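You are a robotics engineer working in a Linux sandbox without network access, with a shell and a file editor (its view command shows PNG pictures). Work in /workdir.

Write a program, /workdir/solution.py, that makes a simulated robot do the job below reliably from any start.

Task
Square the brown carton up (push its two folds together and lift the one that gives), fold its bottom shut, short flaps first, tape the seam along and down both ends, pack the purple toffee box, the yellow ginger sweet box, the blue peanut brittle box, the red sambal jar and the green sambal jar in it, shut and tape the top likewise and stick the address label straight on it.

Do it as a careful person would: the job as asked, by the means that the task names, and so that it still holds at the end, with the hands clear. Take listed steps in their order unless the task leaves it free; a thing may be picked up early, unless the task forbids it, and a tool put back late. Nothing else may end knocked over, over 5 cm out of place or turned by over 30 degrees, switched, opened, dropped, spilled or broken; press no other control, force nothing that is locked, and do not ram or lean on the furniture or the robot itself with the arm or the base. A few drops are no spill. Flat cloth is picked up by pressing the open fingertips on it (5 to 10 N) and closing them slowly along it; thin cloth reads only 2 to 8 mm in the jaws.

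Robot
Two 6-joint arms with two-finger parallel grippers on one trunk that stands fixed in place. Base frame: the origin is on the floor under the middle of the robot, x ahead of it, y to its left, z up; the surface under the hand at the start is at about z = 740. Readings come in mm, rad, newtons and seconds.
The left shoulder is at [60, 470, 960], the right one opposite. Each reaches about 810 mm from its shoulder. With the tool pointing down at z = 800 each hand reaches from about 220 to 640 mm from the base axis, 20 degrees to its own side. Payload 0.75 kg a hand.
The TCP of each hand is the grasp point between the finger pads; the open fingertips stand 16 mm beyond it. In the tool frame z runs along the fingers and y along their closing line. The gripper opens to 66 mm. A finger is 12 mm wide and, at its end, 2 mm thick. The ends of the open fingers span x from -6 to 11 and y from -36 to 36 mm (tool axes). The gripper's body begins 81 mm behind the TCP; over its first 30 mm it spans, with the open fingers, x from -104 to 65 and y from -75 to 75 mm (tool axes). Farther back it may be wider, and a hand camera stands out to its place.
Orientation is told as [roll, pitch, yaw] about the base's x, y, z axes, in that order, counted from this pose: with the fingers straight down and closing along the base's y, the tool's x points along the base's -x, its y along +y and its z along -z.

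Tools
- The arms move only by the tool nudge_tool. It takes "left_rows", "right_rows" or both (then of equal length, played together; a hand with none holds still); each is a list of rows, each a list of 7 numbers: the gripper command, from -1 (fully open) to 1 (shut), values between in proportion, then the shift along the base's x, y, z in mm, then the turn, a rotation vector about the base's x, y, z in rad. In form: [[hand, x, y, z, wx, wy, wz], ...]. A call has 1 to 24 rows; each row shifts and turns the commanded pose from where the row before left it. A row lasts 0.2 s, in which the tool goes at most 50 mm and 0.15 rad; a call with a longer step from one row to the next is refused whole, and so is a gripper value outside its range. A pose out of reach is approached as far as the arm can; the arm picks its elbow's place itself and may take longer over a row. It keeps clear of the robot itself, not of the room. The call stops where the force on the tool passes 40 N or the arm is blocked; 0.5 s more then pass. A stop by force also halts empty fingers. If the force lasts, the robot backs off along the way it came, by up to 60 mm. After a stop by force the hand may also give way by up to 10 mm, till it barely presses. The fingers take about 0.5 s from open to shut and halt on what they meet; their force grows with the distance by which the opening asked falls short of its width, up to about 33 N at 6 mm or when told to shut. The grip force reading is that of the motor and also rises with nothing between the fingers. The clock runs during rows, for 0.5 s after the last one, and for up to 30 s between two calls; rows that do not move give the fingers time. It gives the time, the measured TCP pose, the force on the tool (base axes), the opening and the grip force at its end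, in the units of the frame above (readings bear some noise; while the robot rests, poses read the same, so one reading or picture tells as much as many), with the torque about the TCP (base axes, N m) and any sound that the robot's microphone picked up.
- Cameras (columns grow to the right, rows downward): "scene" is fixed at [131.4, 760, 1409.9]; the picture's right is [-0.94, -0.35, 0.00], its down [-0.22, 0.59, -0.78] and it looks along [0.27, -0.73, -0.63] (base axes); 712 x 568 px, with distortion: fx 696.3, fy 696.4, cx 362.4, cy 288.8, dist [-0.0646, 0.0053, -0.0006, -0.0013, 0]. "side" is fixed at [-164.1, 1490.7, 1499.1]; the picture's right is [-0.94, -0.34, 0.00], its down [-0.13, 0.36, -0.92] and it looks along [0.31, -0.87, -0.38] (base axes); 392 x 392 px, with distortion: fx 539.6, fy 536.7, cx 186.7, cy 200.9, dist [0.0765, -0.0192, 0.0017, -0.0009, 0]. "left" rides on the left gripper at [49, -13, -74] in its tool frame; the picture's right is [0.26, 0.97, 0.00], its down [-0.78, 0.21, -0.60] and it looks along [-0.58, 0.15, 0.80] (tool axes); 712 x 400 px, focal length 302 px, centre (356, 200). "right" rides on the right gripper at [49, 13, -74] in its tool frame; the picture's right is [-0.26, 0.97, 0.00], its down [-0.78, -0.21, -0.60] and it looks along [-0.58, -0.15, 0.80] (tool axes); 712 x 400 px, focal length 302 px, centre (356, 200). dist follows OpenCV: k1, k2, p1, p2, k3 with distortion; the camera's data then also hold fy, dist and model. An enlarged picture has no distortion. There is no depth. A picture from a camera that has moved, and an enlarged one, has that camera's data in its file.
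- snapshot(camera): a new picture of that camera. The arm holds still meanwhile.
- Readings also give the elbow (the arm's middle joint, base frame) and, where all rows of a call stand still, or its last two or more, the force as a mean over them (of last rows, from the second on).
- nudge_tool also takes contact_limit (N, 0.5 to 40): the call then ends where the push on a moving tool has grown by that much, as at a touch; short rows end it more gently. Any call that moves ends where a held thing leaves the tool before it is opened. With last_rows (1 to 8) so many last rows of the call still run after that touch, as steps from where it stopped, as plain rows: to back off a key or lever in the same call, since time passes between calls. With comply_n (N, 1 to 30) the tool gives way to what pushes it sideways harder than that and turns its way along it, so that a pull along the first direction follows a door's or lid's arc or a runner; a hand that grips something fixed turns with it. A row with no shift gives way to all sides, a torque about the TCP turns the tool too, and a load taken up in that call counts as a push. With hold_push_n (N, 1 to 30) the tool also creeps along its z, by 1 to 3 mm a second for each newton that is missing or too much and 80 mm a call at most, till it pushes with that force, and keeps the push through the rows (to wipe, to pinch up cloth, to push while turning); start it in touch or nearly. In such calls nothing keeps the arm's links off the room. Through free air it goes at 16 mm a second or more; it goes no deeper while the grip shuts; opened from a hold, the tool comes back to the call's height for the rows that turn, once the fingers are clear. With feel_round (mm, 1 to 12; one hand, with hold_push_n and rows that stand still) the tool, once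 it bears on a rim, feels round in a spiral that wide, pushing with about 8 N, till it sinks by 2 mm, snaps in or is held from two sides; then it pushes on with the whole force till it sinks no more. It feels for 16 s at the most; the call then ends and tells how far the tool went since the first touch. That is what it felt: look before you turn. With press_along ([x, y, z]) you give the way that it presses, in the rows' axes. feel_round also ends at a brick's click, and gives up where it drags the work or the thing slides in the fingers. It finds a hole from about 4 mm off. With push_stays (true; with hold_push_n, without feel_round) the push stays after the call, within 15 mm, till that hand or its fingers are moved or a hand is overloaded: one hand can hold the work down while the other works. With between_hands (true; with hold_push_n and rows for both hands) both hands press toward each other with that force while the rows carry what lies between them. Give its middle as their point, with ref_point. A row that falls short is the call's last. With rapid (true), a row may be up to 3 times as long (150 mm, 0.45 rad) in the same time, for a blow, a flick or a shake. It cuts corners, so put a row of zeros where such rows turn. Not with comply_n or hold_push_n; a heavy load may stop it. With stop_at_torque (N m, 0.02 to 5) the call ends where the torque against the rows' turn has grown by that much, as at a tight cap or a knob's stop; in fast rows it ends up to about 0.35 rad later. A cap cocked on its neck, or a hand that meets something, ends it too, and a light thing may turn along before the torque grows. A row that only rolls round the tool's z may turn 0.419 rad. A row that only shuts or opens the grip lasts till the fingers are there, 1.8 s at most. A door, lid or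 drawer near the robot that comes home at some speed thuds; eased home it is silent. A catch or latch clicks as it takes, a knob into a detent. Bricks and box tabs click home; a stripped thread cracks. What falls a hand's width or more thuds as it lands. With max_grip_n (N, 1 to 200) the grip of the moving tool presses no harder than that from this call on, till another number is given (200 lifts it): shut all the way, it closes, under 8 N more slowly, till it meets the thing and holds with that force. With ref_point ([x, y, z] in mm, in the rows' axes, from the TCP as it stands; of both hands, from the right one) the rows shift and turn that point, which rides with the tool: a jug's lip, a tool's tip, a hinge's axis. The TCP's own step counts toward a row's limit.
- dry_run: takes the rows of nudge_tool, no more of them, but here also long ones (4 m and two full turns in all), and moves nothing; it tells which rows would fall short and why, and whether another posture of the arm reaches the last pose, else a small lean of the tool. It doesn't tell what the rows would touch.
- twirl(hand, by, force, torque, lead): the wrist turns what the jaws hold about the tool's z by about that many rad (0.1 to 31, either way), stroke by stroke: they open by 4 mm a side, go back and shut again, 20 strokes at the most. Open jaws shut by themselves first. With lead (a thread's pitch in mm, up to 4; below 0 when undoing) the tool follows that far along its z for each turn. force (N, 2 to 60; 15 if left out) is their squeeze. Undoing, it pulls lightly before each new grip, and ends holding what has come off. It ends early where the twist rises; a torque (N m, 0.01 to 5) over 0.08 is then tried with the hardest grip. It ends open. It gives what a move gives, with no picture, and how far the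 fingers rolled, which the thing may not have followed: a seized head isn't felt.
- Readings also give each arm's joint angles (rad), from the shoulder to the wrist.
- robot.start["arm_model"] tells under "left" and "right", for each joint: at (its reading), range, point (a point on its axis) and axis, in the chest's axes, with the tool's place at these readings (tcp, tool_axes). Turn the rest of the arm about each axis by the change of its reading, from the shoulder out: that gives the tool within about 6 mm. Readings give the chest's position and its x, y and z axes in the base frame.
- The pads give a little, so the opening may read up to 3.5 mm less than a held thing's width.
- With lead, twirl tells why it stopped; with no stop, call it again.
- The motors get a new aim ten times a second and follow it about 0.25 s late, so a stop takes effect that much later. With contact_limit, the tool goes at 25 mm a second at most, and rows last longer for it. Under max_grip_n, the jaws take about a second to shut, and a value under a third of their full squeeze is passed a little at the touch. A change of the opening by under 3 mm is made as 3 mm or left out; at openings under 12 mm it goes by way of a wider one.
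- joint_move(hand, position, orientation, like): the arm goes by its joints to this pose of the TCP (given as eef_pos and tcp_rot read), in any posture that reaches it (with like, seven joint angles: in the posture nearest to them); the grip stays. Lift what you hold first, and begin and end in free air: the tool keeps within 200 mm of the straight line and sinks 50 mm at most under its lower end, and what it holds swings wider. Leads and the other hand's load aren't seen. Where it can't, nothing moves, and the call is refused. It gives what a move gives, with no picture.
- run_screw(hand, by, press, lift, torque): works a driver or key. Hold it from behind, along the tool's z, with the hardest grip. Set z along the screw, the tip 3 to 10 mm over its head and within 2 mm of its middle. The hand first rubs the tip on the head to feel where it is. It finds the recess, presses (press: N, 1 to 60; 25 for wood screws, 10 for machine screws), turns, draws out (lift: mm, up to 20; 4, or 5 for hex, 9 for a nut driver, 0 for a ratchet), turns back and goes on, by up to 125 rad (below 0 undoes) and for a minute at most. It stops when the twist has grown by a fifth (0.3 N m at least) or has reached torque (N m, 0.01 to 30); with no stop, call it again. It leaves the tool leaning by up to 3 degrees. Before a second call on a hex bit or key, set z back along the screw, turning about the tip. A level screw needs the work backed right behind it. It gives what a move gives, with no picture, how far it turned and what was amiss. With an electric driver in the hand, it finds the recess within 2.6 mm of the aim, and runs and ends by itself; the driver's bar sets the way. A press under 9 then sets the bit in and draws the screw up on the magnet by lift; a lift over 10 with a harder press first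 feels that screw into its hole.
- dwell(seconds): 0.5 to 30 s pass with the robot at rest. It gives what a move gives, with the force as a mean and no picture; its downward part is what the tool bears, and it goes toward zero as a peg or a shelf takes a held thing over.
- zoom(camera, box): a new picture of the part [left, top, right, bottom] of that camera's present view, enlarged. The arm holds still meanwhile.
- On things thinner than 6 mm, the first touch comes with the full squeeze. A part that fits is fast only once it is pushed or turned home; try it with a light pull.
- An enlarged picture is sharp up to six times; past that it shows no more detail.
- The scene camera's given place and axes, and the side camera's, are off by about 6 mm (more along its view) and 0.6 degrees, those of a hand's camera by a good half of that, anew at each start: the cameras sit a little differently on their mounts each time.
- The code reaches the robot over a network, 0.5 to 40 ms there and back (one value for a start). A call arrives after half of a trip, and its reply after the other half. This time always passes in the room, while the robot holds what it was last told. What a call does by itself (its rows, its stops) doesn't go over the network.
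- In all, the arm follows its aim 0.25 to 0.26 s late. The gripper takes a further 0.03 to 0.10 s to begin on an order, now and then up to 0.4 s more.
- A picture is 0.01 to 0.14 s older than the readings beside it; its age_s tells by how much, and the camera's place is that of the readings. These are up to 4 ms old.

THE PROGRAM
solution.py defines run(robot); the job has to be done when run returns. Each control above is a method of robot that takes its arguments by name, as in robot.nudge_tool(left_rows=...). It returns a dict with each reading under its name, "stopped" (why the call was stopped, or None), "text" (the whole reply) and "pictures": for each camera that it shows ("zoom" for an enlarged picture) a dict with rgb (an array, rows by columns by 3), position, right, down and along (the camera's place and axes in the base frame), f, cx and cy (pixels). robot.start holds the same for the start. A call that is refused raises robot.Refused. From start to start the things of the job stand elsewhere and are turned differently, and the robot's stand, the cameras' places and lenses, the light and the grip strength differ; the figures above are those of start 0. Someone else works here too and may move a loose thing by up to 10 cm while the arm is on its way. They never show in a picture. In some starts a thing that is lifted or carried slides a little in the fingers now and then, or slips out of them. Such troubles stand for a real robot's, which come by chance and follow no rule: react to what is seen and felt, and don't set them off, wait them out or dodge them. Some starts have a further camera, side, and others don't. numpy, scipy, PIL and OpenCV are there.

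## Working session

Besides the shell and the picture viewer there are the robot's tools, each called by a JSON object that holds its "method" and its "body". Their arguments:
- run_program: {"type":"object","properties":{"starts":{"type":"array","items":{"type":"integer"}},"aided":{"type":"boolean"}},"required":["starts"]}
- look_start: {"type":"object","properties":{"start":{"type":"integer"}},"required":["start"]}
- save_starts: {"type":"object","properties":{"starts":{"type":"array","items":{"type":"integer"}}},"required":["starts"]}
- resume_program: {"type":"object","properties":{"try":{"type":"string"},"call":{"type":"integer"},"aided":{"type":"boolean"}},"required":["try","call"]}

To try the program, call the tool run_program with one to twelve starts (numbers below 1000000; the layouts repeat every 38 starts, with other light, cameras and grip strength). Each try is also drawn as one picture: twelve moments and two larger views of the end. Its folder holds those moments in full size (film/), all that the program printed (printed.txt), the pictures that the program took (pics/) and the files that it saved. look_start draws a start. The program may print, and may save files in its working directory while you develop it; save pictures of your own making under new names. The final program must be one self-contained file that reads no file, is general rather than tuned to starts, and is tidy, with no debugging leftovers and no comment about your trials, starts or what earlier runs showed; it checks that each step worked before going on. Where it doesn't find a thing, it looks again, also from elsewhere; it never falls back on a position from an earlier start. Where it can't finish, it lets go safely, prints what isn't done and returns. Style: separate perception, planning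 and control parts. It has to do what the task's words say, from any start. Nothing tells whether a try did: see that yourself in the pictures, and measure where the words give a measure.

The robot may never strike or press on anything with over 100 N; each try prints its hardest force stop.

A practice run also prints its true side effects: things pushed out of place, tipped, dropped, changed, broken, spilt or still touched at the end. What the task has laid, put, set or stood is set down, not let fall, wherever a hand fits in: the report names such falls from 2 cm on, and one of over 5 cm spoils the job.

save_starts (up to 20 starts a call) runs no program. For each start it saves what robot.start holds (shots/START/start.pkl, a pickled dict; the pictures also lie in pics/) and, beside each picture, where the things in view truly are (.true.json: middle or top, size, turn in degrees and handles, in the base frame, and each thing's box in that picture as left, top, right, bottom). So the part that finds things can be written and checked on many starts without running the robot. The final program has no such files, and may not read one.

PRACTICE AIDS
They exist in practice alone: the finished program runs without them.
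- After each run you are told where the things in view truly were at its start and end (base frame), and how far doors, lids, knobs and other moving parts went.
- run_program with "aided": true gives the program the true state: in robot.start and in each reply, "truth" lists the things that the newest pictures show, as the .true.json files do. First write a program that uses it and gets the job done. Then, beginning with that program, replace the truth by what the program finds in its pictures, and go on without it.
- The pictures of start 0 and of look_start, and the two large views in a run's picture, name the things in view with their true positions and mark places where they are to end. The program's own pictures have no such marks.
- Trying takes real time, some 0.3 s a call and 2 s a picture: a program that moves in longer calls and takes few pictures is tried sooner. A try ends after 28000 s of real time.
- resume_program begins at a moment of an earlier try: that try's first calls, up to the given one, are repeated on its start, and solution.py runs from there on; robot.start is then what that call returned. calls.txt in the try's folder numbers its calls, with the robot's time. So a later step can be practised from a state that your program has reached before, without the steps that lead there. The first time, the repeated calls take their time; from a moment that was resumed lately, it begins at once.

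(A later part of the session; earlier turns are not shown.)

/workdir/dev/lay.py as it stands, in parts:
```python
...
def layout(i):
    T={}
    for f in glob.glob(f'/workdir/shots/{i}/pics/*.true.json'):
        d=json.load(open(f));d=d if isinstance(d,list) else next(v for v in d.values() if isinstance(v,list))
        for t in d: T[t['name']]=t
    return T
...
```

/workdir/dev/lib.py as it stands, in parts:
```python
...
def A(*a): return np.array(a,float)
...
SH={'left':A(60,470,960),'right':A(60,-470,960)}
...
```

```bash
cd /workdir; cat dev/ba.py dev/ba2.py dev/ba3.py; cat solution.py; cat dev/gun.py; cat dev/steps.py; cat dev/l.sh dev/last.sh dev/c.sh dev/lay.py
```

```text
from lib import *
import pickle,itertools,time
import scipy.sparse as sp
from scipy.optimize import least_squares
MASS=(0.8,0.73,0.75)
def torques(h,q):
    """gravity torque on each joint (N m)"""
    p,R,e,w,Rs=fk(h,q,True);s=SG[h]
    ax=[A(0,0,s),Rs[0][:,1],Rs[0][:,1],s*Rs[2][:,2],Rs[3][:,1],s*R[:,2]]
    c=[SH[h]+(e-SH[h])*.68,e+(w-e)*.55,w+R@A(-8,0,75)]
    m=lambda o,ks:sum(np.cross((c[k]-o)/1000,-Z*9.81*MASS[k]) for k in ks)
    return A(0,ax[1]@m(SH[h],(0,1,2)),ax[2]@m(e,(1,2)),ax[3]@m(w,(2,)),ax[4]@m(w,(2,)),ax[5]@m(w,(2,)))
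def load(run):
    out,T=pickle.load(open(f'/workdir/runs/{run}/cal.pkl','rb'))
    masks={}
    for h in SH:
        g=np.percentile([c['rgb'].max(2) for k,r,c in out if k==h],75,axis=0)
        masks[h]=(cv2.dilate((g<70).astype(np.uint8),np.ones((13,13)))==0).astype(np.uint8)
    cv2.imwrite('mask.png',np.hstack([masks['left'],masks['right']])*255)
    sift=cv2.SIFT_create(1500,contrastThreshold=.015);F=[]
    for h,r,c in out:
        k,d=sift.detectAndCompute(cv2.cvtColor(c['rgb'],cv2.COLOR_RGB2GRAY),masks.get(h))
        uv=np.array([x.pt for x in k])-.25+.5;d=np.sqrt(d/d.sum(1,keepdims=True))
        C=np.column_stack([c['right'],c['down'],c['along']]);F.append(((rays(c,uv)@C)[:,:2],d))
    Ms=[]
    for i,j in itertools.combinations(range(len(out)),2):
        S=F[i][1]@F[j][1].T;a=S.argmax(1);best=S.max(1);back=S.argmax(0);S[np.arange(len(a)),a]=0;sec=S.max(1)
        ok=((1-best)<.64*(1-sec))&(back[a]==np.arange(len(a)))
        Ms+=[(i,k,j,a[k]) for k in np.nonzero(ok)[0]]
    for o in out: o[2].pop('rgb')
    return out,T,[f[0] for f in F],np.array(Ms)
if __name__=='__main__':
    for run in sys.argv[1:]:
        t=time.time();d=load(run);print(len(d[3]),np.mean([len(f) for f in d[2]]),time.time()-t);pickle.dump(d,open(f'm_{run}.pkl','wb'))
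from ba import *
np.set_printoptions(precision=2)
run=sys.argv[1];out,T,F,Ms=pickle.load(open(f'm_{run}.pkl','rb'));N=len(out)
tau=[torques(h,r['q']) if r else None for h,r,c in out]
NP=18
def poses(x):
    P=[];Rs=[]
    for i,(h,r,c) in enumerate(out):
        C=np.column_stack([c['right'],c['down'],c['along']])
        if r is None: y=x[2*NP:];P.append(c['position']+y[:3]);Rs.append(rv(y[3:6]*D)@C);continue
        y=x[:NP] if h=='left' else x[NP:2*NP]
        p,R=fk(h,r['q']+(y[:6]+y[6:12]*tau[i])*D)
        P.append(p+R@(r['R'].T@(c['position']-r['p'])+y[12:15]));Rs.append(R@rv(y[15:18]*D)@r['R'].T@C)
    return np.array(P),np.array(Rs)
sig=np.r_[np.tile(np.r_[[2]*6,.01,.5,.5,2,2,2,[3]*3,[.4]*3],2),[6]*3,[.6]*3]
a=np.array([np.r_[F[i][k],1] for i,k,_,_ in Ms]);b=np.array([np.r_[F[j][k],1] for _,_,j,k in Ms])
a/=np.linalg.norm(a,axis=1)[:,None];b/=np.linalg.norm(b,axis=1)[:,None]
def epi(P,Rs,sel):
    i,j=Ms[sel,0],Ms[sel,2];u=np.einsum('nij,nj->ni',Rs[i],a[sel]);v=np.einsum('nij,nj->ni',Rs[j],b[sel]);t=P[j]-P[i]
    tu,tv=np.cross(t,u),np.cross(t,v)
    return 302*(tu*v).sum(1)/np.sqrt((tu**2).sum(1)+(tv**2).sum(1)),u,v,t
x=np.zeros(len(sig));al=np.arange(len(Ms))
for sc in (20,10,5,2.5,1.5,1,1):
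    e=epi(*poses(x),al)[0];sel=al[np.abs(e)<sc*4]
    for it in range(3):
        r=epi(*poses(x),sel)[0];J=np.column_stack([(epi(*poses(x+1e-3*sig*np.eye(len(x))[k]),sel)[0]-r)/1e-3 for k in range(len(x))])
        w=1/(1+(r/sc)**2)/sc**2/4;x=x+sig*np.linalg.solve(J.T@(J*w[:,None])+np.eye(len(x)),-J.T@(w*r)-x/sig)
    print(sc,len(sel),np.median(np.abs(r)))
for y in (x[:NP],x[NP:2*NP]): print(y[:6],y[6:12],y[12:15],y[15:])
print(x[2*NP:])
pickle.dump((x,*poses(x),epi(*poses(x),al)[0]),open(f'p_{run}.pkl','wb'))
from ba import *
np.set_printoptions(precision=2,linewidth=200)
run=sys.argv[1];out,T,F,Ms=pickle.load(open(f'm_{run}.pkl','rb'));N=len(out)
x0,P0,R0s,e0=pickle.load(open(f'p_{run}.pkl','rb'))
Ms=Ms[np.abs(e0)<3]
tau=[torques(h,r['q']) if r else None for h,r,c in out]
NP=15;G=2*NP+7
def pose(x,i):
    h,r,c=out[i];C=np.column_stack([c['right'],c['down'],c['along']])
    if r is None: y=x[2*NP:];return np.r_[c['position']+y[:3],(rv(y[3:6]*D)@C).ravel(),1+y[6],0,0]
    y=x[:NP] if h=='left' else x[NP:2*NP]
    p,R=fk(h,r['q']+(y[:6]+x[G+6*i:G+6*i+6])*D)
    return np.r_[p+R@(r['R'].T@(c['position']-r['p'])+y[6:9]),(R@rv(y[9:12]*D)@r['R'].T@C).ravel(),1+y[12],y[13]/302,y[14]/302]
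sig=np.r_[np.tile(np.r_[[2]*6,[3]*3,[.4]*3,.01,2,2],2),[6]*3,[.6]*3,.01,[float(sys.argv[2])]*(6*N)]
a=np.array([F[i][k] for i,k,_,_ in Ms]);b=np.array([F[j][k] for _,_,j,k in Ms]);I,J=Ms[:,0],Ms[:,2]
def ray(V,a):
    d=np.c_[(a+V[:,13:15])*V[:,12:13],np.ones(len(a))];d/=np.linalg.norm(d,axis=1)[:,None];return np.einsum('nij,nj->ni',V[:,3:12].reshape(-1,3,3),d)
def epi(U,V):
    u,v,t=ray(U,a),ray(V,b),V[:,:3]-U[:,:3];tu,tv=np.cross(t,u),np.cross(t,v)
    return 302*(tu*v).sum(1)/np.sqrt((tu**2).sum(1)+(tv**2).sum(1))
x=np.zeros(len(sig));x[:6]=x0[:6];x[NP:NP+6]=x0[18:24];x[6:12]=x0[12:18];x[NP+6:NP+12]=x0[30:36];x[2*NP:2*NP+6]=x0[36:]
for it in range(12):
    V=np.array([pose(x,i) for i in range(N)]);r=epi(V[I],V[J]);dV=np.zeros((N*15,len(x)))
    for i in range(N):
        for k in list(range(G))+list(range(G+6*i,G+6*i+6)):
            y=x.copy();y[k]+=1e-3*sig[k];dV[15*i:15*i+15,k]=(pose(y,i)-V[i])/1e-3
    E=np.eye(15)*1e-6;Ja=np.column_stack([(epi(V[I]+e,V[J])-r)/1e-6 for e in E]+[(epi(V[I],V[J]+e)-r)/1e-6 for e in E])
    cols=np.c_[I[:,None]*15+np.arange(15),J[:,None]*15+np.arange(15)];S=sp.csr_matrix((Ja.ravel(),cols.ravel(),np.arange(0,Ja.size+1,30)),shape=(len(r),15*N))
    w=1/(1+(r/.7)**2)/1.;H=dV.T@(S.T@sp.diags(w)@S@dV);x=x+sig*np.linalg.solve(H+np.eye(len(x)),-dV.T@(S.T@(w*r))-x/sig)
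print('median',np.median(np.abs(r)))
for y in (x[:NP],x[NP:2*NP]): print(y[:6],y[6:9],y[9:12],y[12]*100,y[13:])
print(x[2*NP:G]);sd=np.sqrt(np.diag(np.linalg.inv(H+np.eye(len(x)))))*sig
d=x[G:].reshape(N,6);print('per-picture sd',d[1:].std(0),'posterior',np.median(sd[G:].reshape(N,6),axis=0))
for h in SH:
  id=[i for i in range(N) if out[i][0]==h]
  for j in range(6):
    t=np.array([tau[i][j] for i in id]);mv=np.array([np.sign(out[i][1]['qc'][j]-out[i][1]['qp'][j]) for i in id]);q=np.array([out[i][1]['q'][j] for i in id])
    X=np.c_[np.ones(len(id)),t,np.tanh(t/.03),mv,np.sin(q),np.cos(q)];c=np.linalg.solve(X.T@X+.1*np.eye(6),X.T@d[id,j]);print(h,j,c[1:],d[id,j].std().round(2),(d[id,j]-X@c).std().round(2))
u,v,t=ray(V[I],a),ray(V[J],b),V[J,:3]-V[I,:3];n=np.cross(u,v);ok=(np.abs(r)<.7)&(np.linalg.norm(n,axis=1)>.3)
X=(V[I,:3]+u*((np.cross(t,v)*n).sum(1)/(n*n).sum(1))[:,None])[ok]
for nm,rad in (('address label',35),('brown carton back wall',45),('purple toffee box',22),('yellow ginger sweet box',22),('blue peanut brittle box',22)):
    c=A(*T[nm]['centre']);k=(np.linalg.norm(X[:,:2]-c[:2],axis=1)<rad)&(abs(X[:,2]-c[2])<40);print(nm,k.sum(),np.median(X[k,2]).round(1),'true',c[2]+T[nm]['size'][2]/2)
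pickle.dump((V,x),open(f'v_{run}.pkl','wb'))
import sys;sys.path.insert(0,'/workdir/dev')
from lib import *
import pickle
def run(robot):
    b=boot(robot);b.quiet=True;b.qc={};rng=np.random.default_rng(1);out=[]
    out.append(('scene',None,robot.start['pictures']['scene']))
    def pick(h,prev):
        while True:
            p=A(rng.uniform(230,520),-SG[h]*rng.uniform(40,480),rng.uniform(870,1100))
            R=rv(np.r_[rng.uniform(-.7,.7,2),0])@Rz(rng.uniform(-2.2,2.2))@R0
            S=ik(h,p,R)
            if not S or margin(S[0])<.15 or abs(S[0][3])>1.7: continue
            if np.linalg.norm(p-R[:,2]*LT-SH[h])>590 or (p-R[:,2]*LT)[0]>540 or abs((p-R[:,2]*LT)[1])<110: continue
            c=p+R@CAMP[h];d=R@CAMR[h]@unit([0,-.25,1])
            if d[2]>-.35: continue
            t=c+d*(740-c[2])/d[2]
            if not(330<t[0]<760 and -400<t[1]<400): continue
            if min(fk(h,prev+(S[0]-prev)*a)[0][2] for a in np.linspace(0,1,8))<860: continue
            return S[0]
    cur={h:b.q(h) for h in SH}
    for i in range(30):
        while True:
            Q={h:pick(h,cur[h]) for h in SH}
            if min(np.linalg.norm(fk('left',cur['left']+(Q['left']-cur['left'])*a)[0]-fk('right',cur['right']+(Q['right']-cur['right'])*a)[0]) for a in np.linspace(.3,1,8))>300: break
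        r=qpath(b,{h:[Q[h]] for h in SH});b.take(robot.dwell(seconds=.5))
        if r['stopped']: print(i,r['stopped'])
        for h in SH:
            out.append((h,dict(q=b.q(h),p=b.p(h),R=b.R(h),qc=Q[h],qp=cur[h],F=b.F(h),T=A(*b.last[h+'_wrist_torque'])),b.snap(h)));cur[h]=b.q(h)
    pickle.dump((out,b.truth),open('cal.pkl','wb'))
from lib import *
def gun_true(b,T):
    g=b.truth['red tape gun'];C=A(*g['centre']);G=b.R('right')@T[0].T
    d=unit(C-A(*g['handles'][0]));d0=G@unit([93.6,17,0]);G=rv(np.cross(d0,d))@G
    return C+G@ROLLER,G
def rep(b,T,M,s,n,tag=''):
    P,G=gun_true(b,T);p,R=b.p('right'),b.R('right');Pr=p+R@T[0].T@(ROLLER-T[1]);B=np.array([s,n,Z])
    print(tag,'roller true',B@(P-M),'read',B@(Pr-M),'gx',B@G[:,0]*57.3,'F',B@b.F('right'),'w',b.w('right'),'red tape gun' in b.fresh,b.truth['red tape gun']['yaw'],b.truth['red tape gun']['tilt'],'q',b.q('right')/D)
    return P-Pr
def roll_to(b,T,pts,s,**kw):
    """pts [(P,phi)]"""
    h='right';q=b.qc.get(h,b.q(h));Q=[];pt=T[0].T@(ROLLER-T[1])
    for P,ph in pts:
        q=softik(h,q,*gun_tool(P,ph*D,s,T),pt=pt);Q.append(q)
    return qpath(b,{h:Q},**kw)
class G:
    def __init__(g,robot,be=32,off=(-4,-8,33)):
        g.b=b=boot(robot);g.cam=b.snap('scene');b.g['right']=1;b.quiet=True
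        g.M,g.s,g.n,w=box_true(b);T=gun_T(be*D,(-44,-17,-5));g.T=(T[0]@Rz(np.pi),T[1]);b.qc={};g.B=np.array([g.s,g.n,Z]);g.off=g.B.T@A(*off)
    def go(g,pts,pic=True,half=200,at=90):
        b=g.b;r=roll_to(b,g.T,[(g.M+g.s*a+Z*z+g.off,ph) for a,z,ph in pts],g.s)
        if r['stopped']: print('STOP',r['stopped'])
        ex=[l for l in r['text'].split('\n') if 'sound' in l or 'hear' in l]
        if ex: print(ex)
        if pic: b.zoom_at('scene',g.M+g.s*at+Z*60,half,g.cam);rep(b,g.T,g.M,g.s,g.n,str(pts[-1]))
def heard(r): return ' '.join(l for l in r['text'].split('\n') if l.startswith('heard'))
class G2(G):
    verb=True;bias=np.zeros(3);ot=A(4,5,-15);dz=15.
    def read(g):
        b=g.b;return g.B@(b.p('right')+b.R('right')@g.T[0].T@(ROLLER-g.T[1])-g.M)+g.ot
    def step(g,a,z,ph,ds=0,top=False,pic=False,free=False):
        """ds: push along s; top: push down"""
        b=g.b;t=A(a,0,z);c=t-g.ot+g.bias+A(ds,0,-g.dz if top else 0)
        r=roll_to(b,g.T,[(g.M+g.B.T@c,ph)],g.s);e=t-g.read();F=g.B@b.F('right')
        if ds: e[0]=0
        if top: e[2]=0;g.dz=np.clip(g.dz+np.clip((2-ph*.05-F[2])*.9,-5,6),-10,45)
        g.bias=g.bias+np.clip(e*.6,-8,8)
        if g.verb or heard(r) or r['stopped']: print(f'{a},{z},{ph} rd',g.read(),'F',F,'bias',g.bias,f'dz {g.dz:.0f} w',b.w('right'),heard(r),r['stopped'] or '')
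        if pic: b.zoom_at('scene',g.M+Z*60,220,g.cam);P,Gm=gun_true(b,g.T);print('    true',g.B@(P-g.M),g.B@Gm[:,0]*57.3);b.carton()
def lift(b,h,dz):
    z=b.p(h)[2]+dz
    for i in range(10):
        e=z-b.p(h)[2]
        if e<3: break
        b.rel(h,Z*min(e*1.2+8,30))
from lib import *
def th_true(b):
    b.snap('scene');T=b.truth;c=T['brown carton']
    w=[T[n]['now'] if 'back' not in n else 180-T[n]['now'] for n in ('brown carton left wall','brown carton right wall','brown carton back wall') if n in b.fresh]
    return f"C{A(*c['centre'])} {c['yaw']:.0f} t{c['tilt']} th{w[0] if w else -1:.0f}"
import time
def square(b,top=144,shift=100,el=50,P0=25):
    b.quiet=True;h='right';T0=time.time()
    c=b.truth['brown carton'];C=A(*c['centre']);u=Rz(c['yaw']*D)@A(1,0,0);v=np.cross(Z,u)
    RL=frame(u*np.cos(el*D)-Z*np.sin(el*D),x=-v)
    RR=lambda e:frame(-u*np.cos(e*D)-Z*np.sin(e*D),x=-v)
    L=C-u*135;L[2]=745;Rr=C+u*312;Rr[2]=745;er=78
    b.g['left']=b.g['right']=1
    jgo(b,{'left':(tip2tcp(L+Z*70,RL),RL),'right':(tip2tcp(Rr+Z*70,RR(er)),RR(er))})
    settle(b,{'left':(tip2tcp(L+Z*14,RL),RL),'right':(tip2tcp(Rr+Z*14,RR(er)),RR(er))},n=1)
    zl=land(b,'left');toz(b,'left',zl+1);b.rel('left',u*18);zl=land(b,'left',9)
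    zr=land(b,h);toz(b,h,zr+3)
    for i in range(20):
        f=b.F(h)@u
        if f>P0-2: break
        b.rel(h,-u*(5 if f<4 else 10)+Z*np.clip(zr+3-b.p(h)[2]+(b.F(h)[2]*.3 if f>4 else 0),-2,2))
    off=A(0,0,16)
    tip=lambda:b.p(h)+b.R(h)@off
    ltip=lambda:b.p('left')+b.R('left')[:,2]*16
    arc=lambda t:170*(u*np.cos(t*D)+Z*np.sin(t*D))
    H0=tip()-arc(2);L0=ltip();H=H0;sh=0;e0=er;left=True
    def ang(): d=tip()-H;return np.arctan2(d@Z,d@u)/D
    def step(dt,P,dirn,e=None,s2=None):
        nonlocal e0,sh,H
        t=ang();e=e0 if e is None else e;s2=sh if s2 is None else s2
        d=arc(t+dt)-arc(t)-v*((tip()-H)@v)*.4
        if P: d-=dirn*np.clip((P-b.F(h)@dirn)*(1.2-.8*abs(dirn[2])),-10,6)
        else: d+=.5*(H+arc(t)-tip())
        W={}
        if left:
            dl=u*(s2-sh);err=L0+u*sh-ltip();d=d+dl
            W['left']=[(b.cmd['left'][0]+dl+.3*(err-Z*err[2])+Z*np.clip((b.F('left')[2]-5)*.3,-2,2),None)];sh=s2
        p,R=b.cmd[h];Q=RR(e)@RR(e0).T;W[h]=[(p+R@off+d-Q@R@off,Q@R)];e0=e
        b.path(W,step=15,astep=.06)
        if left: H=H0+(ltip()-L0)*A(1,1,0)
    def log(): print(f"{ang():.0f} r{np.linalg.norm(tip()-H):.0f} F{b.F(h)@u:.0f},{b.F(h)[2]:.0f} L{ltip()-L0} {b.F('left')[2]:.0f}",th_true(b))
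    for i in range(30):
        t=ang()
        if t>80: break
        step(3 if t<10 else min(9,83-t),P0 if t<8 else 11 if t<45 else 0,arc(t)/170,s2=np.interp(t,(14,60),(0,shift)))
        if i%3==2: log()
    log()
    for i in range(6): step(-11,0,None)
    b.rel(h,u*35);log()
    b.rel(h,Z*30+u*20);er=e0=58;off=A(0,33*np.sign(RR(er)[:,1]@u),16);H0=H0+Z*8-u*4;H=H+Z*8-u*4
    b.g[h]=-1;P=H+arc(12)+u*25;P[2]=H0[2]+12
    settle(b,{h:(P-RR(er)@off,RR(er))},n=1)
    for i in range(15):
        f=b.F(h)@u
        if f>10: break
        b.rel(h,-u*8)
    log()
    for i in range(40):
        t=ang()
        if t>top: break
        if left and t>83:
            b.rel('left',-u*25+Z*20);b.rel('left',-u*130+Z*150);left=False
        step(min(8,top+1.5-t,86-t if left else 9),12 if t<70 else 15 if t<100 else 9,arc(min(t,90))/170,e=np.interp(t,(60,130),(58,75)))
        if i%2: log()
    for i in range(8):
        step(-9,5,Z)
        if ang()<95: break
    log()
    b.rel(h,Z*70+u*15);print(th_true(b),time.time()-T0)
cd /workdir; d=$(ls -d runs/* | tail -1); cat $d/log.txt | cut -c1-${1:-220}; grep -A20 Traceback $d/printed.txt|tail -8; tail -1 $d/calls.txt
#!/bin/bash
# last.sh [cols] [width] [glob]
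cd /workdir; d=$(ls -d runs/* | tail -1); echo $d; cat $d/log.txt; grep -A20 Traceback $d/printed.txt
rm -f dev/v.png; f=$(ls $d/pics/${3:-*}.png 2>/dev/null| grep -v '/000_'); [ -n "$f" ] && python3 dev/cat.py dev/v.png ${1:-3} ${2:-500} $f; true
cd /workdir; d=${2:-$(ls -d runs/* | tail -1)}; tail -${1:-30} $d/calls.txt | awk '{printf "%s:%s%s ",$1,$2,substr($4,1,1)}'; echo
from lib import *
import glob,pickle
def layout(i):
    T={}
    for f in glob.glob(f'/workdir/shots/{i}/pics/*.true.json'):
        d=json.load(open(f));d=d if isinstance(d,list) else next(v for v in d.values() if isinstance(v,list))
        for t in d: T[t['name']]=t
    return T
if __name__=='__main__':
    ims=[];k=.17
    COL={'purple':(160,40,140),'yellow':(0,220,240),'blue':(255,90,0),'red s':(0,0,230),'green':(0,170,0),'red t':(0,120,255),'addre':(255,255,255),'label':(60,60,60),'carton l':(200,200,200)}
    px=lambda P:np.round(np.c_[(580-P[:,1])*k,(880-P[:,0])*k]).astype(np.int32)
    def rect(c,sx,sy,yaw): return px(A(*c[:2])+np.array([[1,1],[1,-1],[-1,-1],[-1,1]])*A(sx,sy)/2@Rz(yaw*D)[:2,:2].T)
    for i in range(38):
        T=layout(i);im=np.full((125,215,3),140,np.uint8);im[int((880-180)*k):]=40
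        for n,t in T.items():
            if n=='brown carton': cv2.fillPoly(im,[rect(A(*t['centre'])+Rz(t['yaw']*D)@A(85,0,0),410,271,t['yaw'])],(70,120,160))
        for n,t in T.items():
            for key,c in COL.items():
                if n.startswith(key): cv2.fillPoly(im,[rect(t['centre'],*t['size'][:2],t['yaw'])],c)
        cv2.putText(im,str(i),(2,12),0,.4,(0,0,0),1);ims.append(np.pad(im,((1,1),(1,1),(0,0))))
    ims+=[ims[0]*0]*4
    cv2.imwrite('v.png',np.vstack([np.hstack(ims[r*7:r*7+7]) for r in range(6)]))
    S=[pickle.load(open(f'/workdir/shots/{i}/start.pkl','rb')) for i in range(38)]
    print(np.ptp([s['chest position'] for s in S],axis=0),np.ptp([s['arm_model']['left']['point'][1] for s in S],axis=0),sum('side' in s['pictures'] for s in S))
    print(np.array([s['left_eef_pos']+s['right_eef_pos'] for s in S]).min(0),np.array([s['left_eef_pos']+s['right_eef_pos'] for s in S]).max(0))
```

View /workdir/start0/pics/000_scene.png

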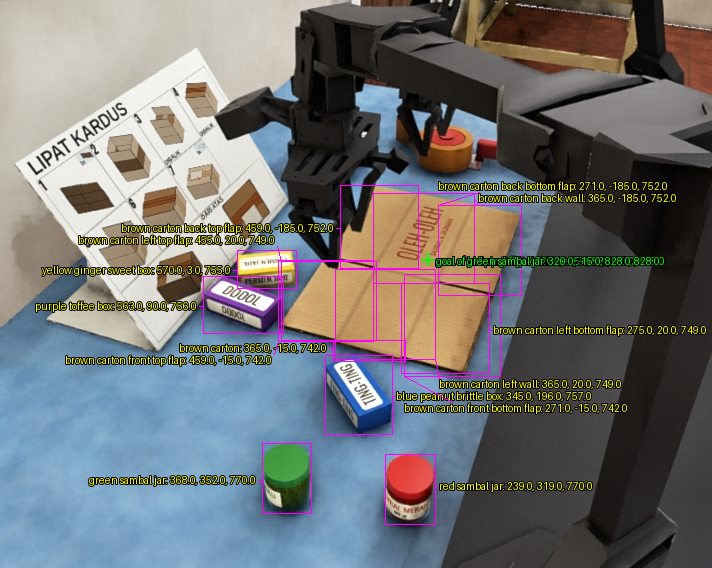

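```bash
cd /workdir/runs; for n in 028 030 033 038 041 043 044; do echo "#### $n"; tail -n +3 ${n}_start*/solution.py; done
```

```text
#### 028
def run(robot):
    b=boot(robot);b.show();h='left'
    b.g[h]=-1
    b.path({'right':[(b.p('right')+Z*60,None),(A(330,-350,1050),R0)]},step=45,astep=.14)
    cam=b.snap('scene');b.carton()
    c=b.truth['brown carton'];C=A(*c['centre']);u=Rz(c['yaw']*D)@A(1,0,0);v=np.cross(Z,u)
    M0=C+u*13+Z*87;G=C+u*26-v*116+Z*171.5;a=30
    R=frame(v*np.cos(a*D)+u*np.sin(a*D),x=-u)
    b.go(h,b.p(h)+Z*100,step=45)
    jgo(b,{h:(G-v*70+Z*60-u*100,R)})
    settle(b,{h:(G-v*60,R)},n=1);b.snap(h)
    settle(b,{h:(G,R)},n=1);b.snap(h)
    b.grip(h,1);b.zoom_at('scene',M0,230,cam);b.carton()
    p0,R=b.cmd[h];yaw=-30*D-c['yaw']*D
    def pose(s):
        Q=Rz(yaw*np.clip(2*s-1,0,1))@rv(-u*90*D*min(1,s*1.5));M=M0+(A(390,-40,876)-M0)*s+Z*(90*np.sin(np.pi*min(s*1.5,1))+50*min(1,s*4))
        return (M+Q@(p0-M0),Q@R)
    for s0 in (0,1/3,2/3):
        b.path({h:[pose(s0+k/3/10) for k in range(1,11)]});b.zoom_at('scene',M0+Z*70,260,cam);b.carton()
    b.rel(h,-Z*50,step=10);b.zoom_at('scene',M0+Z*70,260,cam);b.carton()
    b.grip(h,-1);b.rel(h,Z*80);b.zoom_at('scene',M0+Z*70,260,cam);b.carton();allc(b)
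#### 030
def run(robot):
    b=boot(robot);h='left';cam=b.snap('scene');b.g[h]=1
    c=b.truth['brown carton'];C=A(*c['centre']);u=Rz(c['yaw']*D)@A(1,0,0);v=np.cross(Z,u)
    M0=C+u*13+Z*87
    p0,R=b.cmd[h];yaw=-45*D-c['yaw']*D
    def pose(s):
        Q=Rz(yaw*np.clip(2*s-1,0,1))@rv(-u*90*D*min(1,s*1.5));M=M0+(A(360,-50,876)-M0)*s+Z*(90*np.sin(np.pi*min(s*1.5,1))+50*min(1,s*4))
        return (M+Q@(p0-M0),Q@R)
    b.path({h:[pose(k/24) for k in range(1,25)]},astep=.14,step=45)
    b.rel(h,-Z*52,step=10);b.grip(h,-1);b.rel(h,Z*70);b.snap('scene');b.carton()
    M,s,n,w=box_true(b);print(M,s,n,w);sd={'left':-1,'right':1}
    def fp(h,a,r=68):
        o=s*sd[h];H=M+o*120+Z*47;lean=np.interp(a,(60,130),(32,18))*D
        R=frame(-Z*np.cos(lean)-o*np.sin(lean),x=-o)
        t=H+r*(Z*np.cos(a*D)-o*np.sin(a*D))+3.7*(o*np.cos(a*D)+Z*np.sin(a*D))
        return t-R@A(np.interp(a,(60,120),(11,-6)),0,16),R
    b.g={h:1 for h in SH}
    jgo(b,{h:(fp(h,-20)[0]+Z*70,fp(h,-20)[1]) for h in SH})
    settle(b,{h:fp(h,-20) for h in SH},n=1)
    a0=-20
    for a1 in (15,50,90,20,140,60):
        b.path({h:[fp(h,a) for a in np.linspace(a0,a1,int(abs(a1-a0)/7)+1)[1:]] for h in SH});a0=a1
        b.zoom_at('scene',M+Z*50,200,cam);b.carton()
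    b.take(robot.dwell(seconds=20));b.snap('scene');b.carton()
#### 033
def run(robot):
    b=boot(robot);cam=b.snap('scene')
    M,s,n,w=box_true(b);print(M,s,n,w);sd={'left':-1,'right':1};d=Rz(w*D)@s;o0=np.cross(d,Z)
    def fp(h,a,r=66):
        o=unit(o0+s)*sd[h];H=M+s*sd[h]*120+Z*47;lean=np.interp(a,(0,60,130),(10,26,22))*D
        R=frame(-Z*np.cos(lean)-o*np.sin(lean),x=n if h=='right' else -n)
        R=frame(R[:,2],y=o*np.sign(R[:,1]@o))
        t=H+r*(Z*np.cos(a*D)-o*np.sin(a*D))+3.7*(o*np.cos(a*D)+Z*np.sin(a*D))
        return t-R@A(2,16*np.sign(R[:,1]@o),16),R
    b.g={h:0.03 for h in SH}
    for h in SH: print(path_margin(h,[fp(h,a) for a in range(-10,100,10)]))
    P={h:fp(h,-8) for h in SH}
    jgo(b,{h:(P[h][0]+Z*42,P[h][1]) for h in SH})
    settle(b,P,n=1)
    a0=-8
    for a1 in (10,20,35,60,90,20):
        b.path({h:[fp(h,a) for a in np.linspace(a0,a1,int(abs(a1-a0)/7)+1)[1:]] for h in SH});a0=a1
        b.zoom_at('scene',M+Z*50,200,cam);b.carton()
#### 038
def run(robot):
    b=boot(robot);cam=b.snap('scene')
    M,s,n,w=box_true(b);sd={'left':-1,'right':1}
    def fp(h,a,r=60):
        o=s*sd[h];H=M+o*120+Z*47;lean=np.interp(a,(60,100,150),(22,20,10))*D
        R=frame(-Z*np.cos(lean)-o*np.sin(lean),x=-o)
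        t=H+r*(Z*np.cos(a*D)-o*np.sin(a*D))+3.7*(o*np.cos(a*D)+Z*np.sin(a*D))
        return t-R@A(np.interp(a,(60,100),(11,-6)),0,16),R
    b.g={h:1 for h in SH}
    b.path({h:[(b.p(h)+Z*20+s*sd[h]*15,None)] for h in SH})
    jgo(b,{h:(fp(h,45)[0]+Z*40,fp(h,45)[1]) for h in SH})
    settle(b,{h:fp(h,45) for h in SH},n=1);b.snap('left');b.snap('right')
    a0=45
    for a1 in (90,120,140,160,175,80):
        b.path({h:[fp(h,a) for a in np.linspace(a0,a1,int(abs(a1-a0)/7)+1)[1:]] for h in SH});a0=a1
        b.zoom_at('scene',M+Z*50,200,cam);b.carton()
        if a1==175: b.take(robot.dwell(seconds=25))
#### 041
def run(robot):
    b=boot(robot);cam=b.snap('scene');b.quiet=True
    M,s,n,w=box_true(b);sd={'left':-1,'right':1};off={'left':n*17,'right':0*n}
    def fp(h,a,r=60):
        o=s*sd[h];H=M+o*120+Z*47+off[h];lean=np.interp(a,(60,100,150),(22,20,10))*D
        R=frame(-Z*np.cos(lean)-o*np.sin(lean),x=-o)
        t=H+r*(Z*np.cos(a*D)-o*np.sin(a*D))+3.7*(o*np.cos(a*D)+Z*np.sin(a*D))
        return t-R@A(np.interp(a,(60,100),(11,-6)),0,16),R
    b.path({h:[fp(h,70)] for h in SH})
    for top,T in ((150,6),(150,14),(150,30),(150,30),(175,15)):
        b.path({h:[fp(h,a) for a in np.linspace(70,top if h=='left' else 125,8)] for h in SH});b.snap('scene');print(T,end='');b.carton()
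        b.take(robot.dwell(seconds=T))
        b.path({h:[fp(h,a) for a in (120,90,60,40)] for h in SH});b.snap('scene');b.carton()
        if b.truth['brown carton left bottom flap']['now']>86: break
    b.path({h:[(fp(h,40)[0]+Z*40,None)] for h in SH})
    M,s,n,w=box_true(b);sd={'left':1,'right':-1};b.quiet=False
    def fp(h,a,lo=None):
        o=n*sd[h];H=M+o*85+Z*50.5+s*(-15 if h=='left' else 25)+off[h]
        r=np.interp(a,(30,90),(66,54)) 
        if lo is None: lo=np.interp(a,(0,45,90),(0,25,20) if h=='left' else (10,35,40))
        ls=-28 if h=='left' else 15
        z=-unit(Z+o*np.tan(lo*D)+s*np.tan(ls*D))
        R=frame(z,y=n*(1 if h=='left' else 1));sg=np.sign(R[:,1]@o)
        t=H+r*(Z*np.cos(a*D)-o*np.sin(a*D))+3.7*(o*np.cos(a*D)+Z*np.sin(a*D))
        return t-R@A(2,(33 if h=='left' else 16)*sg,16),R
    b.g={'left':-1,'right':0.03}
    P={h:(fp(h,0)[0]+n*sd[h]*16,fp(h,0)[1]) for h in SH}
    b.path({'right':[(b.p('right')+Z*30-n*30,None)],'left':[(b.p('left')+Z*30,None)]})
    jgo(b,{h:(P[h][0]+Z*45,P[h][1]) for h in SH})
    settle(b,P,n=1)
    a0=-7
    for a1 in (20,45,70,100):
        b.path({h:[fp(h,a+(a*.15 if h=='left' else 0)) for a in np.linspace(a0,a1,int(abs(a1-a0)/7)+1)[1:]] for h in SH});a0=a1
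        b.zoom_at('scene',M+Z*50,200,cam);b.carton()
        if b.last['stopped']: return
    b.path({'left':[fp('left',115,l) for l in (14,7,0)]});b.zoom_at('scene',M+Z*50,200,cam);b.carton()
#### 043
def run(robot):
    b=boot(robot);cam=b.snap('scene');off={'left':A(12,12,0),'right':A(0,0,-6)}
    M,s,n,w=box_true(b);sd={'left':1,'right':-1}
    def fp(h,a):
        o=n*sd[h];H=M+o*85+Z*50.5+s*(-10 if h=='left' else 10)+off[h]
        r=66;lo=np.interp(a,(0,40,90),(0,12,30));ls=-25 if h=='left' else 20
        z=-unit(Z+o*np.tan(lo*D)+s*np.tan(ls*D))
        R=frame(z,y=n);sg=np.sign(R[:,1]@o)
        t=H+r*(Z*np.cos(a*D)-o*np.sin(a*D))+3.7*(o*np.cos(a*D)+Z*np.sin(a*D))
        return t-R@A(2,18*sg,16),R
    b.g={h:-.09 for h in SH};b.quiet=True;bias=None
    b.path({h:[fp(h,-8)] for h in SH})
    for As in ((0,8,16,24),(32,41,50),(60,70),(80,88,92)):
        bias=track(b,{h:[fp(h,a) for a in As] for h in SH},bias=bias);b.show()
        b.zoom_at('scene',M+Z*50,200,cam);b.carton()
    b.take(robot.dwell(seconds=8))
    b.path({h:[fp(h,70),fp(h,50),(fp(h,50)[0]+Z*45+n*sd[h]*10,None)] for h in SH})
    b.rel('right',Z*20-n*150,step=45);b.zoom_at('scene',M+Z*50,200,cam);b.carton()
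    M,s,n,w=box_true(b);h='left';R=frame(-unit(Z-s*.6),y=n);T=M-s*70+Z*54+off[h]-R@A(2,0,16)
    b.g[h]=-1;settle(b,{h:(T+Z*60,R)},n=1);b.snap(h)
    track(b,{h:[(T+Z*z,R) for z in (40,25,12,4,0,-3)]},fmax=18);b.show();b.zoom_at('scene',M+Z*50,200,cam);b.carton()
#### 044
def run(robot):
    b=boot(robot);cam=b.snap('scene')
    M,s,n,w=box_true(b);h='left';R=frame(-unit(Z-s*.6),y=n);T=M-s*70+Z*54-R@A(2,0,16)+A(-2,-2,0)
    b.g[h]=-1;b.g['right']=-1;settle(b,{h:(T+Z*75,R)},n=1);b.snap(h);b.quiet=True
    track(b,{h:[(T+Z*z,R) for z in (55,40,25,12,4,0,-3)]},fmax=20);b.quiet=False;b.show();b.zoom_at('scene',M+Z*50,200,cam);b.carton();b.snap(h)
    h='right'
    jgo(b,{h:(A(330,-440,1000),Ry(10*D)@R0)});b.snap(h)
    g=b.truth['red tape gun'];G=A(*g['centre']);gx=Rz(g['yaw']*D)@A(1,0,0);gy=np.cross(Z,gx)
    be=30*D
    R=frame(-Z*np.cos(be)+gx*np.sin(be),y=gy);P=G-gx*42-gy*17-Z*5
    b.g[h]=-.5;settle(b,{h:(P-R[:,2]*80,R)},n=1)
    settle(b,{h:(P,R)},n=2)
    b.grip(h,1);b.snap(h)
    b.rel(h,Z*120,step=10);b.take(robot.dwell(seconds=1));b.show();b.snap(h);tr(b,'red tape gun')
```

```bash
cd /workdir/runs; for n in 016 052 053 054 055; do echo "#### $n"; tail -n +3 ${n}_start*/solution.py; done; ls
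```

```text
#### 016
def run(robot):
    logto()
    b=Bot(robot);cam=b.snap('scene')
    c=b.truth['brown carton'];C=A(*c['centre']);u=Rz(c['yaw']*D)@A(1,0,0);v=np.cross(Z,u)
    def pic(): b.zoom_at('scene',C+Z*60,260,cam);b.carton()
    b.rel('left',-u*20+Z*60);b.rel('left',-u*120+Z*120);b.carton()
    arc=lambda t:170*(u*np.cos(t*D)+Z*np.sin(t*D))
    t0=81
    for th in (90,100,110,120,130,140,150):
        b.rel('right',arc(th)-arc(t0),step=8);t0=th;b.carton()
        if th in (110,150):pic()
    for th in (140,130,120,110,100):
        b.rel('right',arc(th)-arc(t0)+Z*4,step=8);t0=th;b.carton()
    b.rel('right',u*60+Z*40,step=8);pic()
    b.take(robot.dwell(seconds=20));pic()
#### 052
def run(robot):
    b=boot(robot);cam=b.snap('scene');h='right';b.qc={}
    G=A(457,-500,769);gx=Rz(9*D)@A(1,0,0);gy=np.cross(Z,gx)
    be=35*D
    R=frame(-Z*np.cos(be)+gx*np.sin(be),y=-gy);P=G-gx*44-gy*17-Z*5
    q=ik(h,P-R[:,2]*80,R)[0];print(q/D,ik(h,P,R)[0]/D)
    b.g[h]=-1;qpath(b,{h:[q]});b.snap(h)
    settle(b,{h:(P,R)},n=2)
    b.grip(h,1);b.snap(h)
    b.rel(h,Z*120,step=10);b.snap(h);b.zoom_at('scene',G+Z*100,200,cam);tr(b,'red tape gun')
    M,s,n,w=box_true(b);T=gun_T(38*D,(-44,-17,-5));T=(T[0]@Rz(np.pi),T[1])
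    b.rel(h,Z*170);b.qc={}
    q=ik(h,*gun_tool(M+s*200+Z*90,-20*D,s,T))[0];print(q/D)
    qpath(b,{h:[q]});b.snap(h);b.snap('left');b.snap('scene');rep(b,T,M,s,n)
#### 053
def run(robot):
    g=G(robot,46,(-4,0,25));go=g.go;b=g.b;M,s,n=g.M,g.s,g.n
    go([(180,60,-20),(160,20,-20),(145,15,-20)])
    go([(120,20,-20),(105,25,-20)])
    go([(105,35,-20),(105,45,-20)])
    go([(105,55,-20),(105,65,-20),(95,55,-15),(85,40,-10)])
    go([(60,40,0),(40,40,10)])
    h='left';b.quiet=False
    b.go(h,b.p(h)+Z*25,b.R(h));R=frame(-(Z+n*.7-s*.5),y=n);P=M-s*40+n*60+Z*54-R[:,2]*16
    b.go(h,P+Z*25,R,1);b.quiet=True;track(b,{h:[(P+Z*z,R) for z in (15,5,0,-3,-5)]},fmax=16);b.show()
    go([(20,40,18),(0,40,25),(-30,40,35)],at=0)
    go([(-60,40,45),(-100,40,55)],at=0)
    b.snap(h)
#### 054
def run(robot):
    b=boot(robot);h='left';b.cmd[h]=(b.p(h)-Z*40,b.R(h));b.quiet=True
    about(b,h,b.p(h),Z*18*D);b.snap('scene');b.carton();about(b,h,b.p(h),-Z*3*D);c=b.cmd[h];robot.start=b.last
    g=G2(robot,46);b=g.b;b.cmd[h]=c;M,s,n=g.M,g.s,g.n;st=g.step;b.carton()
    st(185,60,-25);st(170,10,-25);st(160,-10,-25);st(155,-12,-25,pic=True)
    st(137,-12,-25,-15)
    for z in (-12,-4,4,12,20,32,44,54): st(137,z,-25,-32)
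    st(134,62,-22,-22);st(126,68,-18,-10,True);st(112,67,-12,0,True,pic=True)
    for a in (95,75,55,35): st(a,67,-8,0,True)
    lift(b,h,22);R=frame(-(Z+n*.7-s*.5),y=n);P=M+s*0+n*62+Z*54-R[:,2]*16
    bias={h:b.cmd[h][0]-b.p(h)};b.go(h,P+Z*25+bias[h],R,1);track(b,{h:[(P+Z*z,R) for z in (20,10,0,-3,-5,-5,-5)]},fmax=16,bias=bias);b.show()
    for a,ph in ((10,0),(-15,5),(-40,10),(-65,15),(-90,22),(-110,30)): st(a,67,ph,0,True,pic=a<-100)
#### 055
def run(robot):
    g=G2(robot,46);b=g.b;M,s,n=g.M,g.s,g.n;st=g.step;g.ot=A(4,5,-19);g.verb=False
    for z0,ds in ((-15,-48),(-3,-48),(-3,-32),(8,-18),(8,-32),(8,-48)):
        print('TEST',z0,ds)
        st(185,z0+10,-25);st(160,z0,-25);st(150,z0,-25);st(148,z0,-25)
        st(137,z0,-25,-15);g.verb=True;st(137,z0,-25,ds)
        for z in (8,16,26): g.verb=z>20;st(137,z0+z,-25,ds)
        g.verb=False;st(160,z0+26,-25);st(200,70,-25);st(220,140,-10);st(220,170,0);b.zoom_at('scene',M+s*120+Z*20,110,g.cam);st(220,100,-25)
002_start1
004_start6
005_start7
006_start7
007_start0
008_start3
009_start3
010_start3
011_start3
012_start3
013_start3
014_start3
015_start3
016_start3
017_start3
018_start3
019_start3
020_start3
021_start29
022_start29
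023_start29
024_start29
025_start25
026_start29
027_start29
028_start3
029_start3
030_start3
031_start3
032_start3
033_start3
034_start3
035_start3
036_start3
037_start3
038_start3
039_start3
040_start3
041_start3
042_start3
043_start3
044_start3
045_start3
046_start3
047_start3
048_start3
049_start3
050_start3
051_start3
052_start3
053_start3
054_start3
055_start3
056_start29
056_start3
```

```bash
cd /workdir/runs; for n in 034 035 036 037; do echo "#### $n"; tail -n +4 ${n}_start*/solution.py | cut -c1-200; grep carton ${n}_start*/log.txt | cut -c1-150; done
```

```text
#### 034
    b=boot(robot);cam=b.snap('scene')
    M,s,n,w=box_true(b);print(M,s,n,w);sd={'left':-1,'right':1};d=Rz(w*D)@s;o0=np.cross(d,Z)
    def fp(h,a,r=66):
        o=unit(o0*np.interp(a,(0,50),(1,0))+s)*sd[h];H=M+s*sd[h]*120+Z*47;lean=np.interp(a,(0,60,90,130),(10,26,26,18))*D
        k=np.interp(a,(45,85),(0,1))
        R=frame(-Z*np.cos(lean)-o*np.sin(lean),x=-n)
        R=frame(R[:,2],y=o*np.sign(R[:,1]@o));sg=np.sign(R[:,1]@o)
        R=R@Rz(-sg*k*np.pi/2)
        t=H+r*(Z*np.cos(a*D)-o*np.sin(a*D))+3.7*(o*np.cos(a*D)+Z*np.sin(a*D))
        return t-R@A(2-8*k,16*sg*np.cos(k*np.pi/2),16),R
    b.g={h:0.03 for h in SH}
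    for h in SH: print(path_margin(h,[fp(h,a) for a in range(-10,140,10)]))
    P={h:fp(h,-8) for h in SH}
    jgo(b,{h:(P[h][0]+Z*42,P[h][1]) for h in SH})
    settle(b,P,n=1)
    a0=-8
    for a1 in (45,90,115,145,85):
        b.path({h:[fp(h,a) for a in np.linspace(a0,a1,int(abs(a1-a0)/7)+1)[1:]] for h in SH});a0=a1
        b.zoom_at('scene',M+Z*50,200,cam);b.carton()
    b.path({h:[(b.cmd[h][0]+Z*90,None)] for h in SH});b.zoom_at('scene',M+Z*50,200,cam);b.carton()
   carton [297.0, -119.0, 876.0] -42.0 90 wall 84 bot LRFB 36 37 -2 -2 top ?~ 0 ?~ -0~
   carton [288.0, -91.0, 876.0] -54.0 90 wall 74 bot LRFB 61 46 -27 -15 top 1 0~ ?~ -0~
   carton [290.0, -101.0, 876.0] -54.0 90 wall 80 bot LRFB 65 49 -17 -8 top 1 0~ ?~ -0~
   carton [291.0, -97.0, 876.0] -56.0 90 wall 79 bot LRFB 65 46 -21 -9 top 1 0~ ?~ -0~
   carton [274.0, -42.0, 876.0] -67.0 90 wall 80 bot LRFB 33 24 -12 -5 top 1~ 0~ 1 -0~
   carton [274.0, -42.0, 876.0] -67.0 90 wall 80 bot LRFB 33 24 -12 -5 top 1~ 0 1~ -0~
#### 035
    b=boot(robot);cam=b.snap('scene');b.quiet=True;b.carton()
    M,s,n,w=box_true(b);sd={'left':-1,'right':1}
    b.path({h:[(b.p(h)-Z*12,None)] for h in SH});b.snap('scene');b.carton()
    P0={h:b.cmd[h] for h in SH}
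    def up():
        b.path({h:[(P0[h][0]+Z*45+s*sd[h]*8,None),(P0[h][0]+Z*85+s*sd[h]*25,None)] for h in SH});b.snap('scene');print('up',end='');b.carton()
    def down():
        b.path({h:[(P0[h][0]+Z*65+s*sd[h]*30,None),(P0[h][0]+Z*40+s*sd[h]*10,None),P0[h]] for h in SH});b.snap('scene');print('dn',end='');b.carton()
    up();down();up();down()
    b.take(robot.dwell(seconds=25));up()
    b.take(robot.dwell(seconds=15));b.snap('scene');b.carton();down()
    b.path({h:[(P0[h][0]-Z*22+s*sd[h]*4,None)] for h in SH});b.snap('scene');b.carton();b.show();up()
   carton [306.0, -122.0, 876.0] -41.0 90 wall 88~ bot LRFB 79 89 -2 -2 top 1 0 ?~ 2
   carton [305.0, -122.0, 876.0] -41.0 90 wall 88~ bot LRFB 87 102 -2 -2 top 1 0 ?~ 1
up   carton [305.0, -122.0, 876.0] -41.0 90 wall 88 bot LRFB 43 51 -1 -2 top 1 0 -0~ 1~
dn   carton [304.0, -124.0, 876.0] -41.0 90 wall 88~ bot LRFB 88 110 -1 -2 top 1~ 0 0 0
up   carton [305.0, -123.0, 876.0] -42.0 90 wall 89 bot LRFB 45 55 -1 -2 top 1 0 0~ 1~
dn   carton [305.0, -124.0, 876.0] -42.0 90 wall 89~ bot LRFB 88 108 -1 -2 top 1 0 0~ 1
up   carton [305.0, -123.0, 876.0] -42.0 90 wall 89 bot LRFB 54 64 -1 -1 top 1 0 1~ 1~
   carton [305.0, -123.0, 876.0] -42.0 90 wall 89 bot LRFB 54 64 -1 -1 top 1 0 1~ 1~
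dn   carton [305.0, -124.0, 876.0] -42.0 90 wall 89~ bot LRFB 89 110 -1 -1 top 1~ 0 1 1
   carton [305.0, -123.0, 876.0] -42.0 90 wall 89~ bot LRFB 100 108 -3 -1 top 1 0 1~ 1
up   carton [303.0, -122.0, 876.0] -43.0 90 wall 90 bot LRFB 56 65 -1 -2 top 1 0 0~ 1~
#### 036
    b=boot(robot);cam=b.snap('scene');b.carton()
    M,s,n,w=box_true(b);sd={'left':1,'right':-1}
    def fp(h,a,lo=None):
        o=n*sd[h];H=M+o*85+Z*50.5+s*(-15 if h=='left' else 25)
        r=np.interp(a,(30,90),(66,54)) 
        if lo is None: lo=np.interp(a,(0,45,90),(0,25,20) if h=='left' else (10,35,40))
        ls=-28 if h=='left' else 15
        z=-unit(Z+o*np.tan(lo*D)+s*np.tan(ls*D))
        R=frame(z,y=n*(1 if h=='left' else 1));sg=np.sign(R[:,1]@o)
        t=H+r*(Z*np.cos(a*D)-o*np.sin(a*D))+3.7*(o*np.cos(a*D)+Z*np.sin(a*D))
        return t-R@A(2,(33 if h=='left' else 16)*sg,16),R
    b.g={'left':-1,'right':0.03}
    for h in SH: print(path_margin(h,[fp(h,a) for a in range(-10,100,10)]))
    P={h:fp(h,-10) for h in SH}
    b.path({'right':[(b.p('right')+Z*30-n*30,None)],'left':[(b.p('left')+Z*30,None)]})
    jgo(b,{h:(P[h][0]+Z*45,P[h][1]) for h in SH})
    settle(b,P,n=1)
    a0=-10
    for a1 in (15,35,60,80,100):
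        b.path({h:[fp(h,a) for a in np.linspace(a0,a1,int(abs(a1-a0)/7)+1)[1:]] for h in SH});a0=a1
        b.zoom_at('scene',M+Z*50,200,cam);b.carton()
    b.path({'left':[fp('left',100,l) for l in (14,7,0)]});b.zoom_at('scene',M+Z*50,200,cam);b.carton()
   carton [303.0, -122.0, 876.0] -43.0 90 wall 90 bot LRFB 56 65 -1 -2 top ?~ 0 ?~ ?~
   carton [315.0, -108.0, 876.0] -41.0 90 wall 88 bot LRFB 56 65 1 1 top ?~ 0~ -1 ?~
   carton [329.0, -95.0, 876.0] -40.0 90 wall 88 bot LRFB 56 65 1 1 top ?~ 0~ -1 ?~
   carton [337.0, -82.0, 876.0] -39.0 90 wall 88 bot LRFB 56 65 1 1 top ?~ 0~ -1 ?~
   carton [343.0, -75.0, 876.0] -40.0 90 wall 88 bot LRFB 56 65 -7 1 top ?~ 0~ -5 ?~
   carton [344.0, -75.0, 876.0] -42.0 88 wall 89 bot LRFB 59 65 -12 1 top ?~ 0~ -4 ?~
   carton [343.0, -77.0, 876.0] -36.0 83 wall 90 bot LRFB 61 65 -11 1 top ?~ 0~ -3 ?~
#### 037
    b=boot(robot);cam=b.snap('scene');b.carton()
    M,s,n,w=box_true(b);sd={'left':1,'right':-1}
    def fp(h,a,lo=None):
        o=n*sd[h];H=M+o*85+Z*50.5+s*(-15 if h=='left' else 25)
        r=np.interp(a,(30,90),(66,54)) 
        if lo is None: lo=np.interp(a,(0,45,90),(0,25,20) if h=='left' else (10,35,40))
        ls=-28 if h=='left' else 15
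        z=-unit(Z+o*np.tan(lo*D)+s*np.tan(ls*D))
        R=frame(z,y=n*(1 if h=='left' else 1));sg=np.sign(R[:,1]@o)
        t=H+r*(Z*np.cos(a*D)-o*np.sin(a*D))+3.7*(o*np.cos(a*D)+Z*np.sin(a*D))
        return t-R@A(2,(33 if h=='left' else 16)*sg,16),R
    b.g={'left':-1,'right':0.03}
    for h in SH: print(path_margin(h,[fp(h,a) for a in range(-10,100,10)]))
    P={h:(fp(h,0)[0]+n*sd[h]*(33 if h=='left' else 16),fp(h,0)[1]) for h in SH}
    b.path({'right':[(b.p('right')+Z*30-n*30,None)],'left':[(b.p('left')+Z*30,None)]})
    jgo(b,{h:(P[h][0]+Z*45,P[h][1]) for h in SH})
    settle(b,P,n=1);b.snap('left');b.snap('right')
    a0=-7
    for a1 in (20,45,70,100):
        b.path({h:[fp(h,a) for a in np.linspace(a0,a1,int(abs(a1-a0)/7)+1)[1:]] for h in SH});a0=a1
        b.zoom_at('scene',M+Z*50,200,cam);b.carton()
    b.path({'left':[fp('left',100,l) for l in (14,7,0)]});b.zoom_at('scene',M+Z*50,200,cam);b.carton()
   carton [303.0, -122.0, 876.0] -43.0 90 wall 90 bot LRFB 56 65 -1 -2 top ?~ 0 ?~ ?~
   carton [315.0, -112.0, 876.0] -44.0 90 wall 90 bot LRFB 56 65 4 5 top ?~ 0~ -5 ?~
   carton [331.0, -97.0, 873.0] -46.0 90 wall 90 bot LRFB 56 65 4 5 top ?~ 0~ -18 ?~
   carton [336.0, -97.0, 876.0] -44.0 90 wall 89 bot LRFB 56 65 2 3 top ?~ 0~ -4 ?~
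   carton [346.0, -90.0, 876.0] -43.0 90 wall 89 bot LRFB 56 65 3 3 top ?~ 0~ -8 ?~
   carton [344.0, -93.0, 877.0] -42.0 90 wall 89 bot LRFB 56 65 2 2 top ?~ 0~ -8~ 3
```

```bash
cd /workdir/dev; cat > t1.py <<'E'
from lay import *
G=['purple toffee box','yellow ginger sweet box','blue peanut brittle box','red sambal jar','green sambal jar']
for i in range(38):
    T=layout(i);c=T['brown carton'];L=T.get('carton leaflet',{})
    s=f"{i:2d} C{c['centre'][0]:.0f},{c['centre'][1]:.0f},{c['centre'][2]:.0f}/{c['yaw']:.0f} L{L['centre'][0]:.0f},{L['centre'][1]:.0f}/{L['yaw']:.0f} |"
    for n in G:
        t=T.get(n)
        if t:
            p=A(*t['centre']);r=min(np.linalg.norm((p-SH[h])[:2]) for h in SH)
            s+=f" {p[0]:.0f},{p[1]:.0f}"+(f"/{t['yaw']:.0f}" if 'box' in n else '')+(f"[{r:.0f}]" if r>600 else '')
    print(s)
print(layout(0)['carton leaflet'],layout(0)['red sambal jar'])
E
python3 t1.py
```

```text
Traceback (most recent call last):
  File "/workdir/dev/t1.py", line 5, in <module>
    s=f"{i:2d} C{c['centre'][0]:.0f},{c['centre'][1]:.0f},{c['centre'][2]:.0f}/{c['yaw']:.0f} L{L['centre'][0]:.0f},{L['centre'][1]:.0f}/{L['yaw']:.0f} |"
                                                                                                ~^^^^^^^^^^
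KeyError: 'centre'
```

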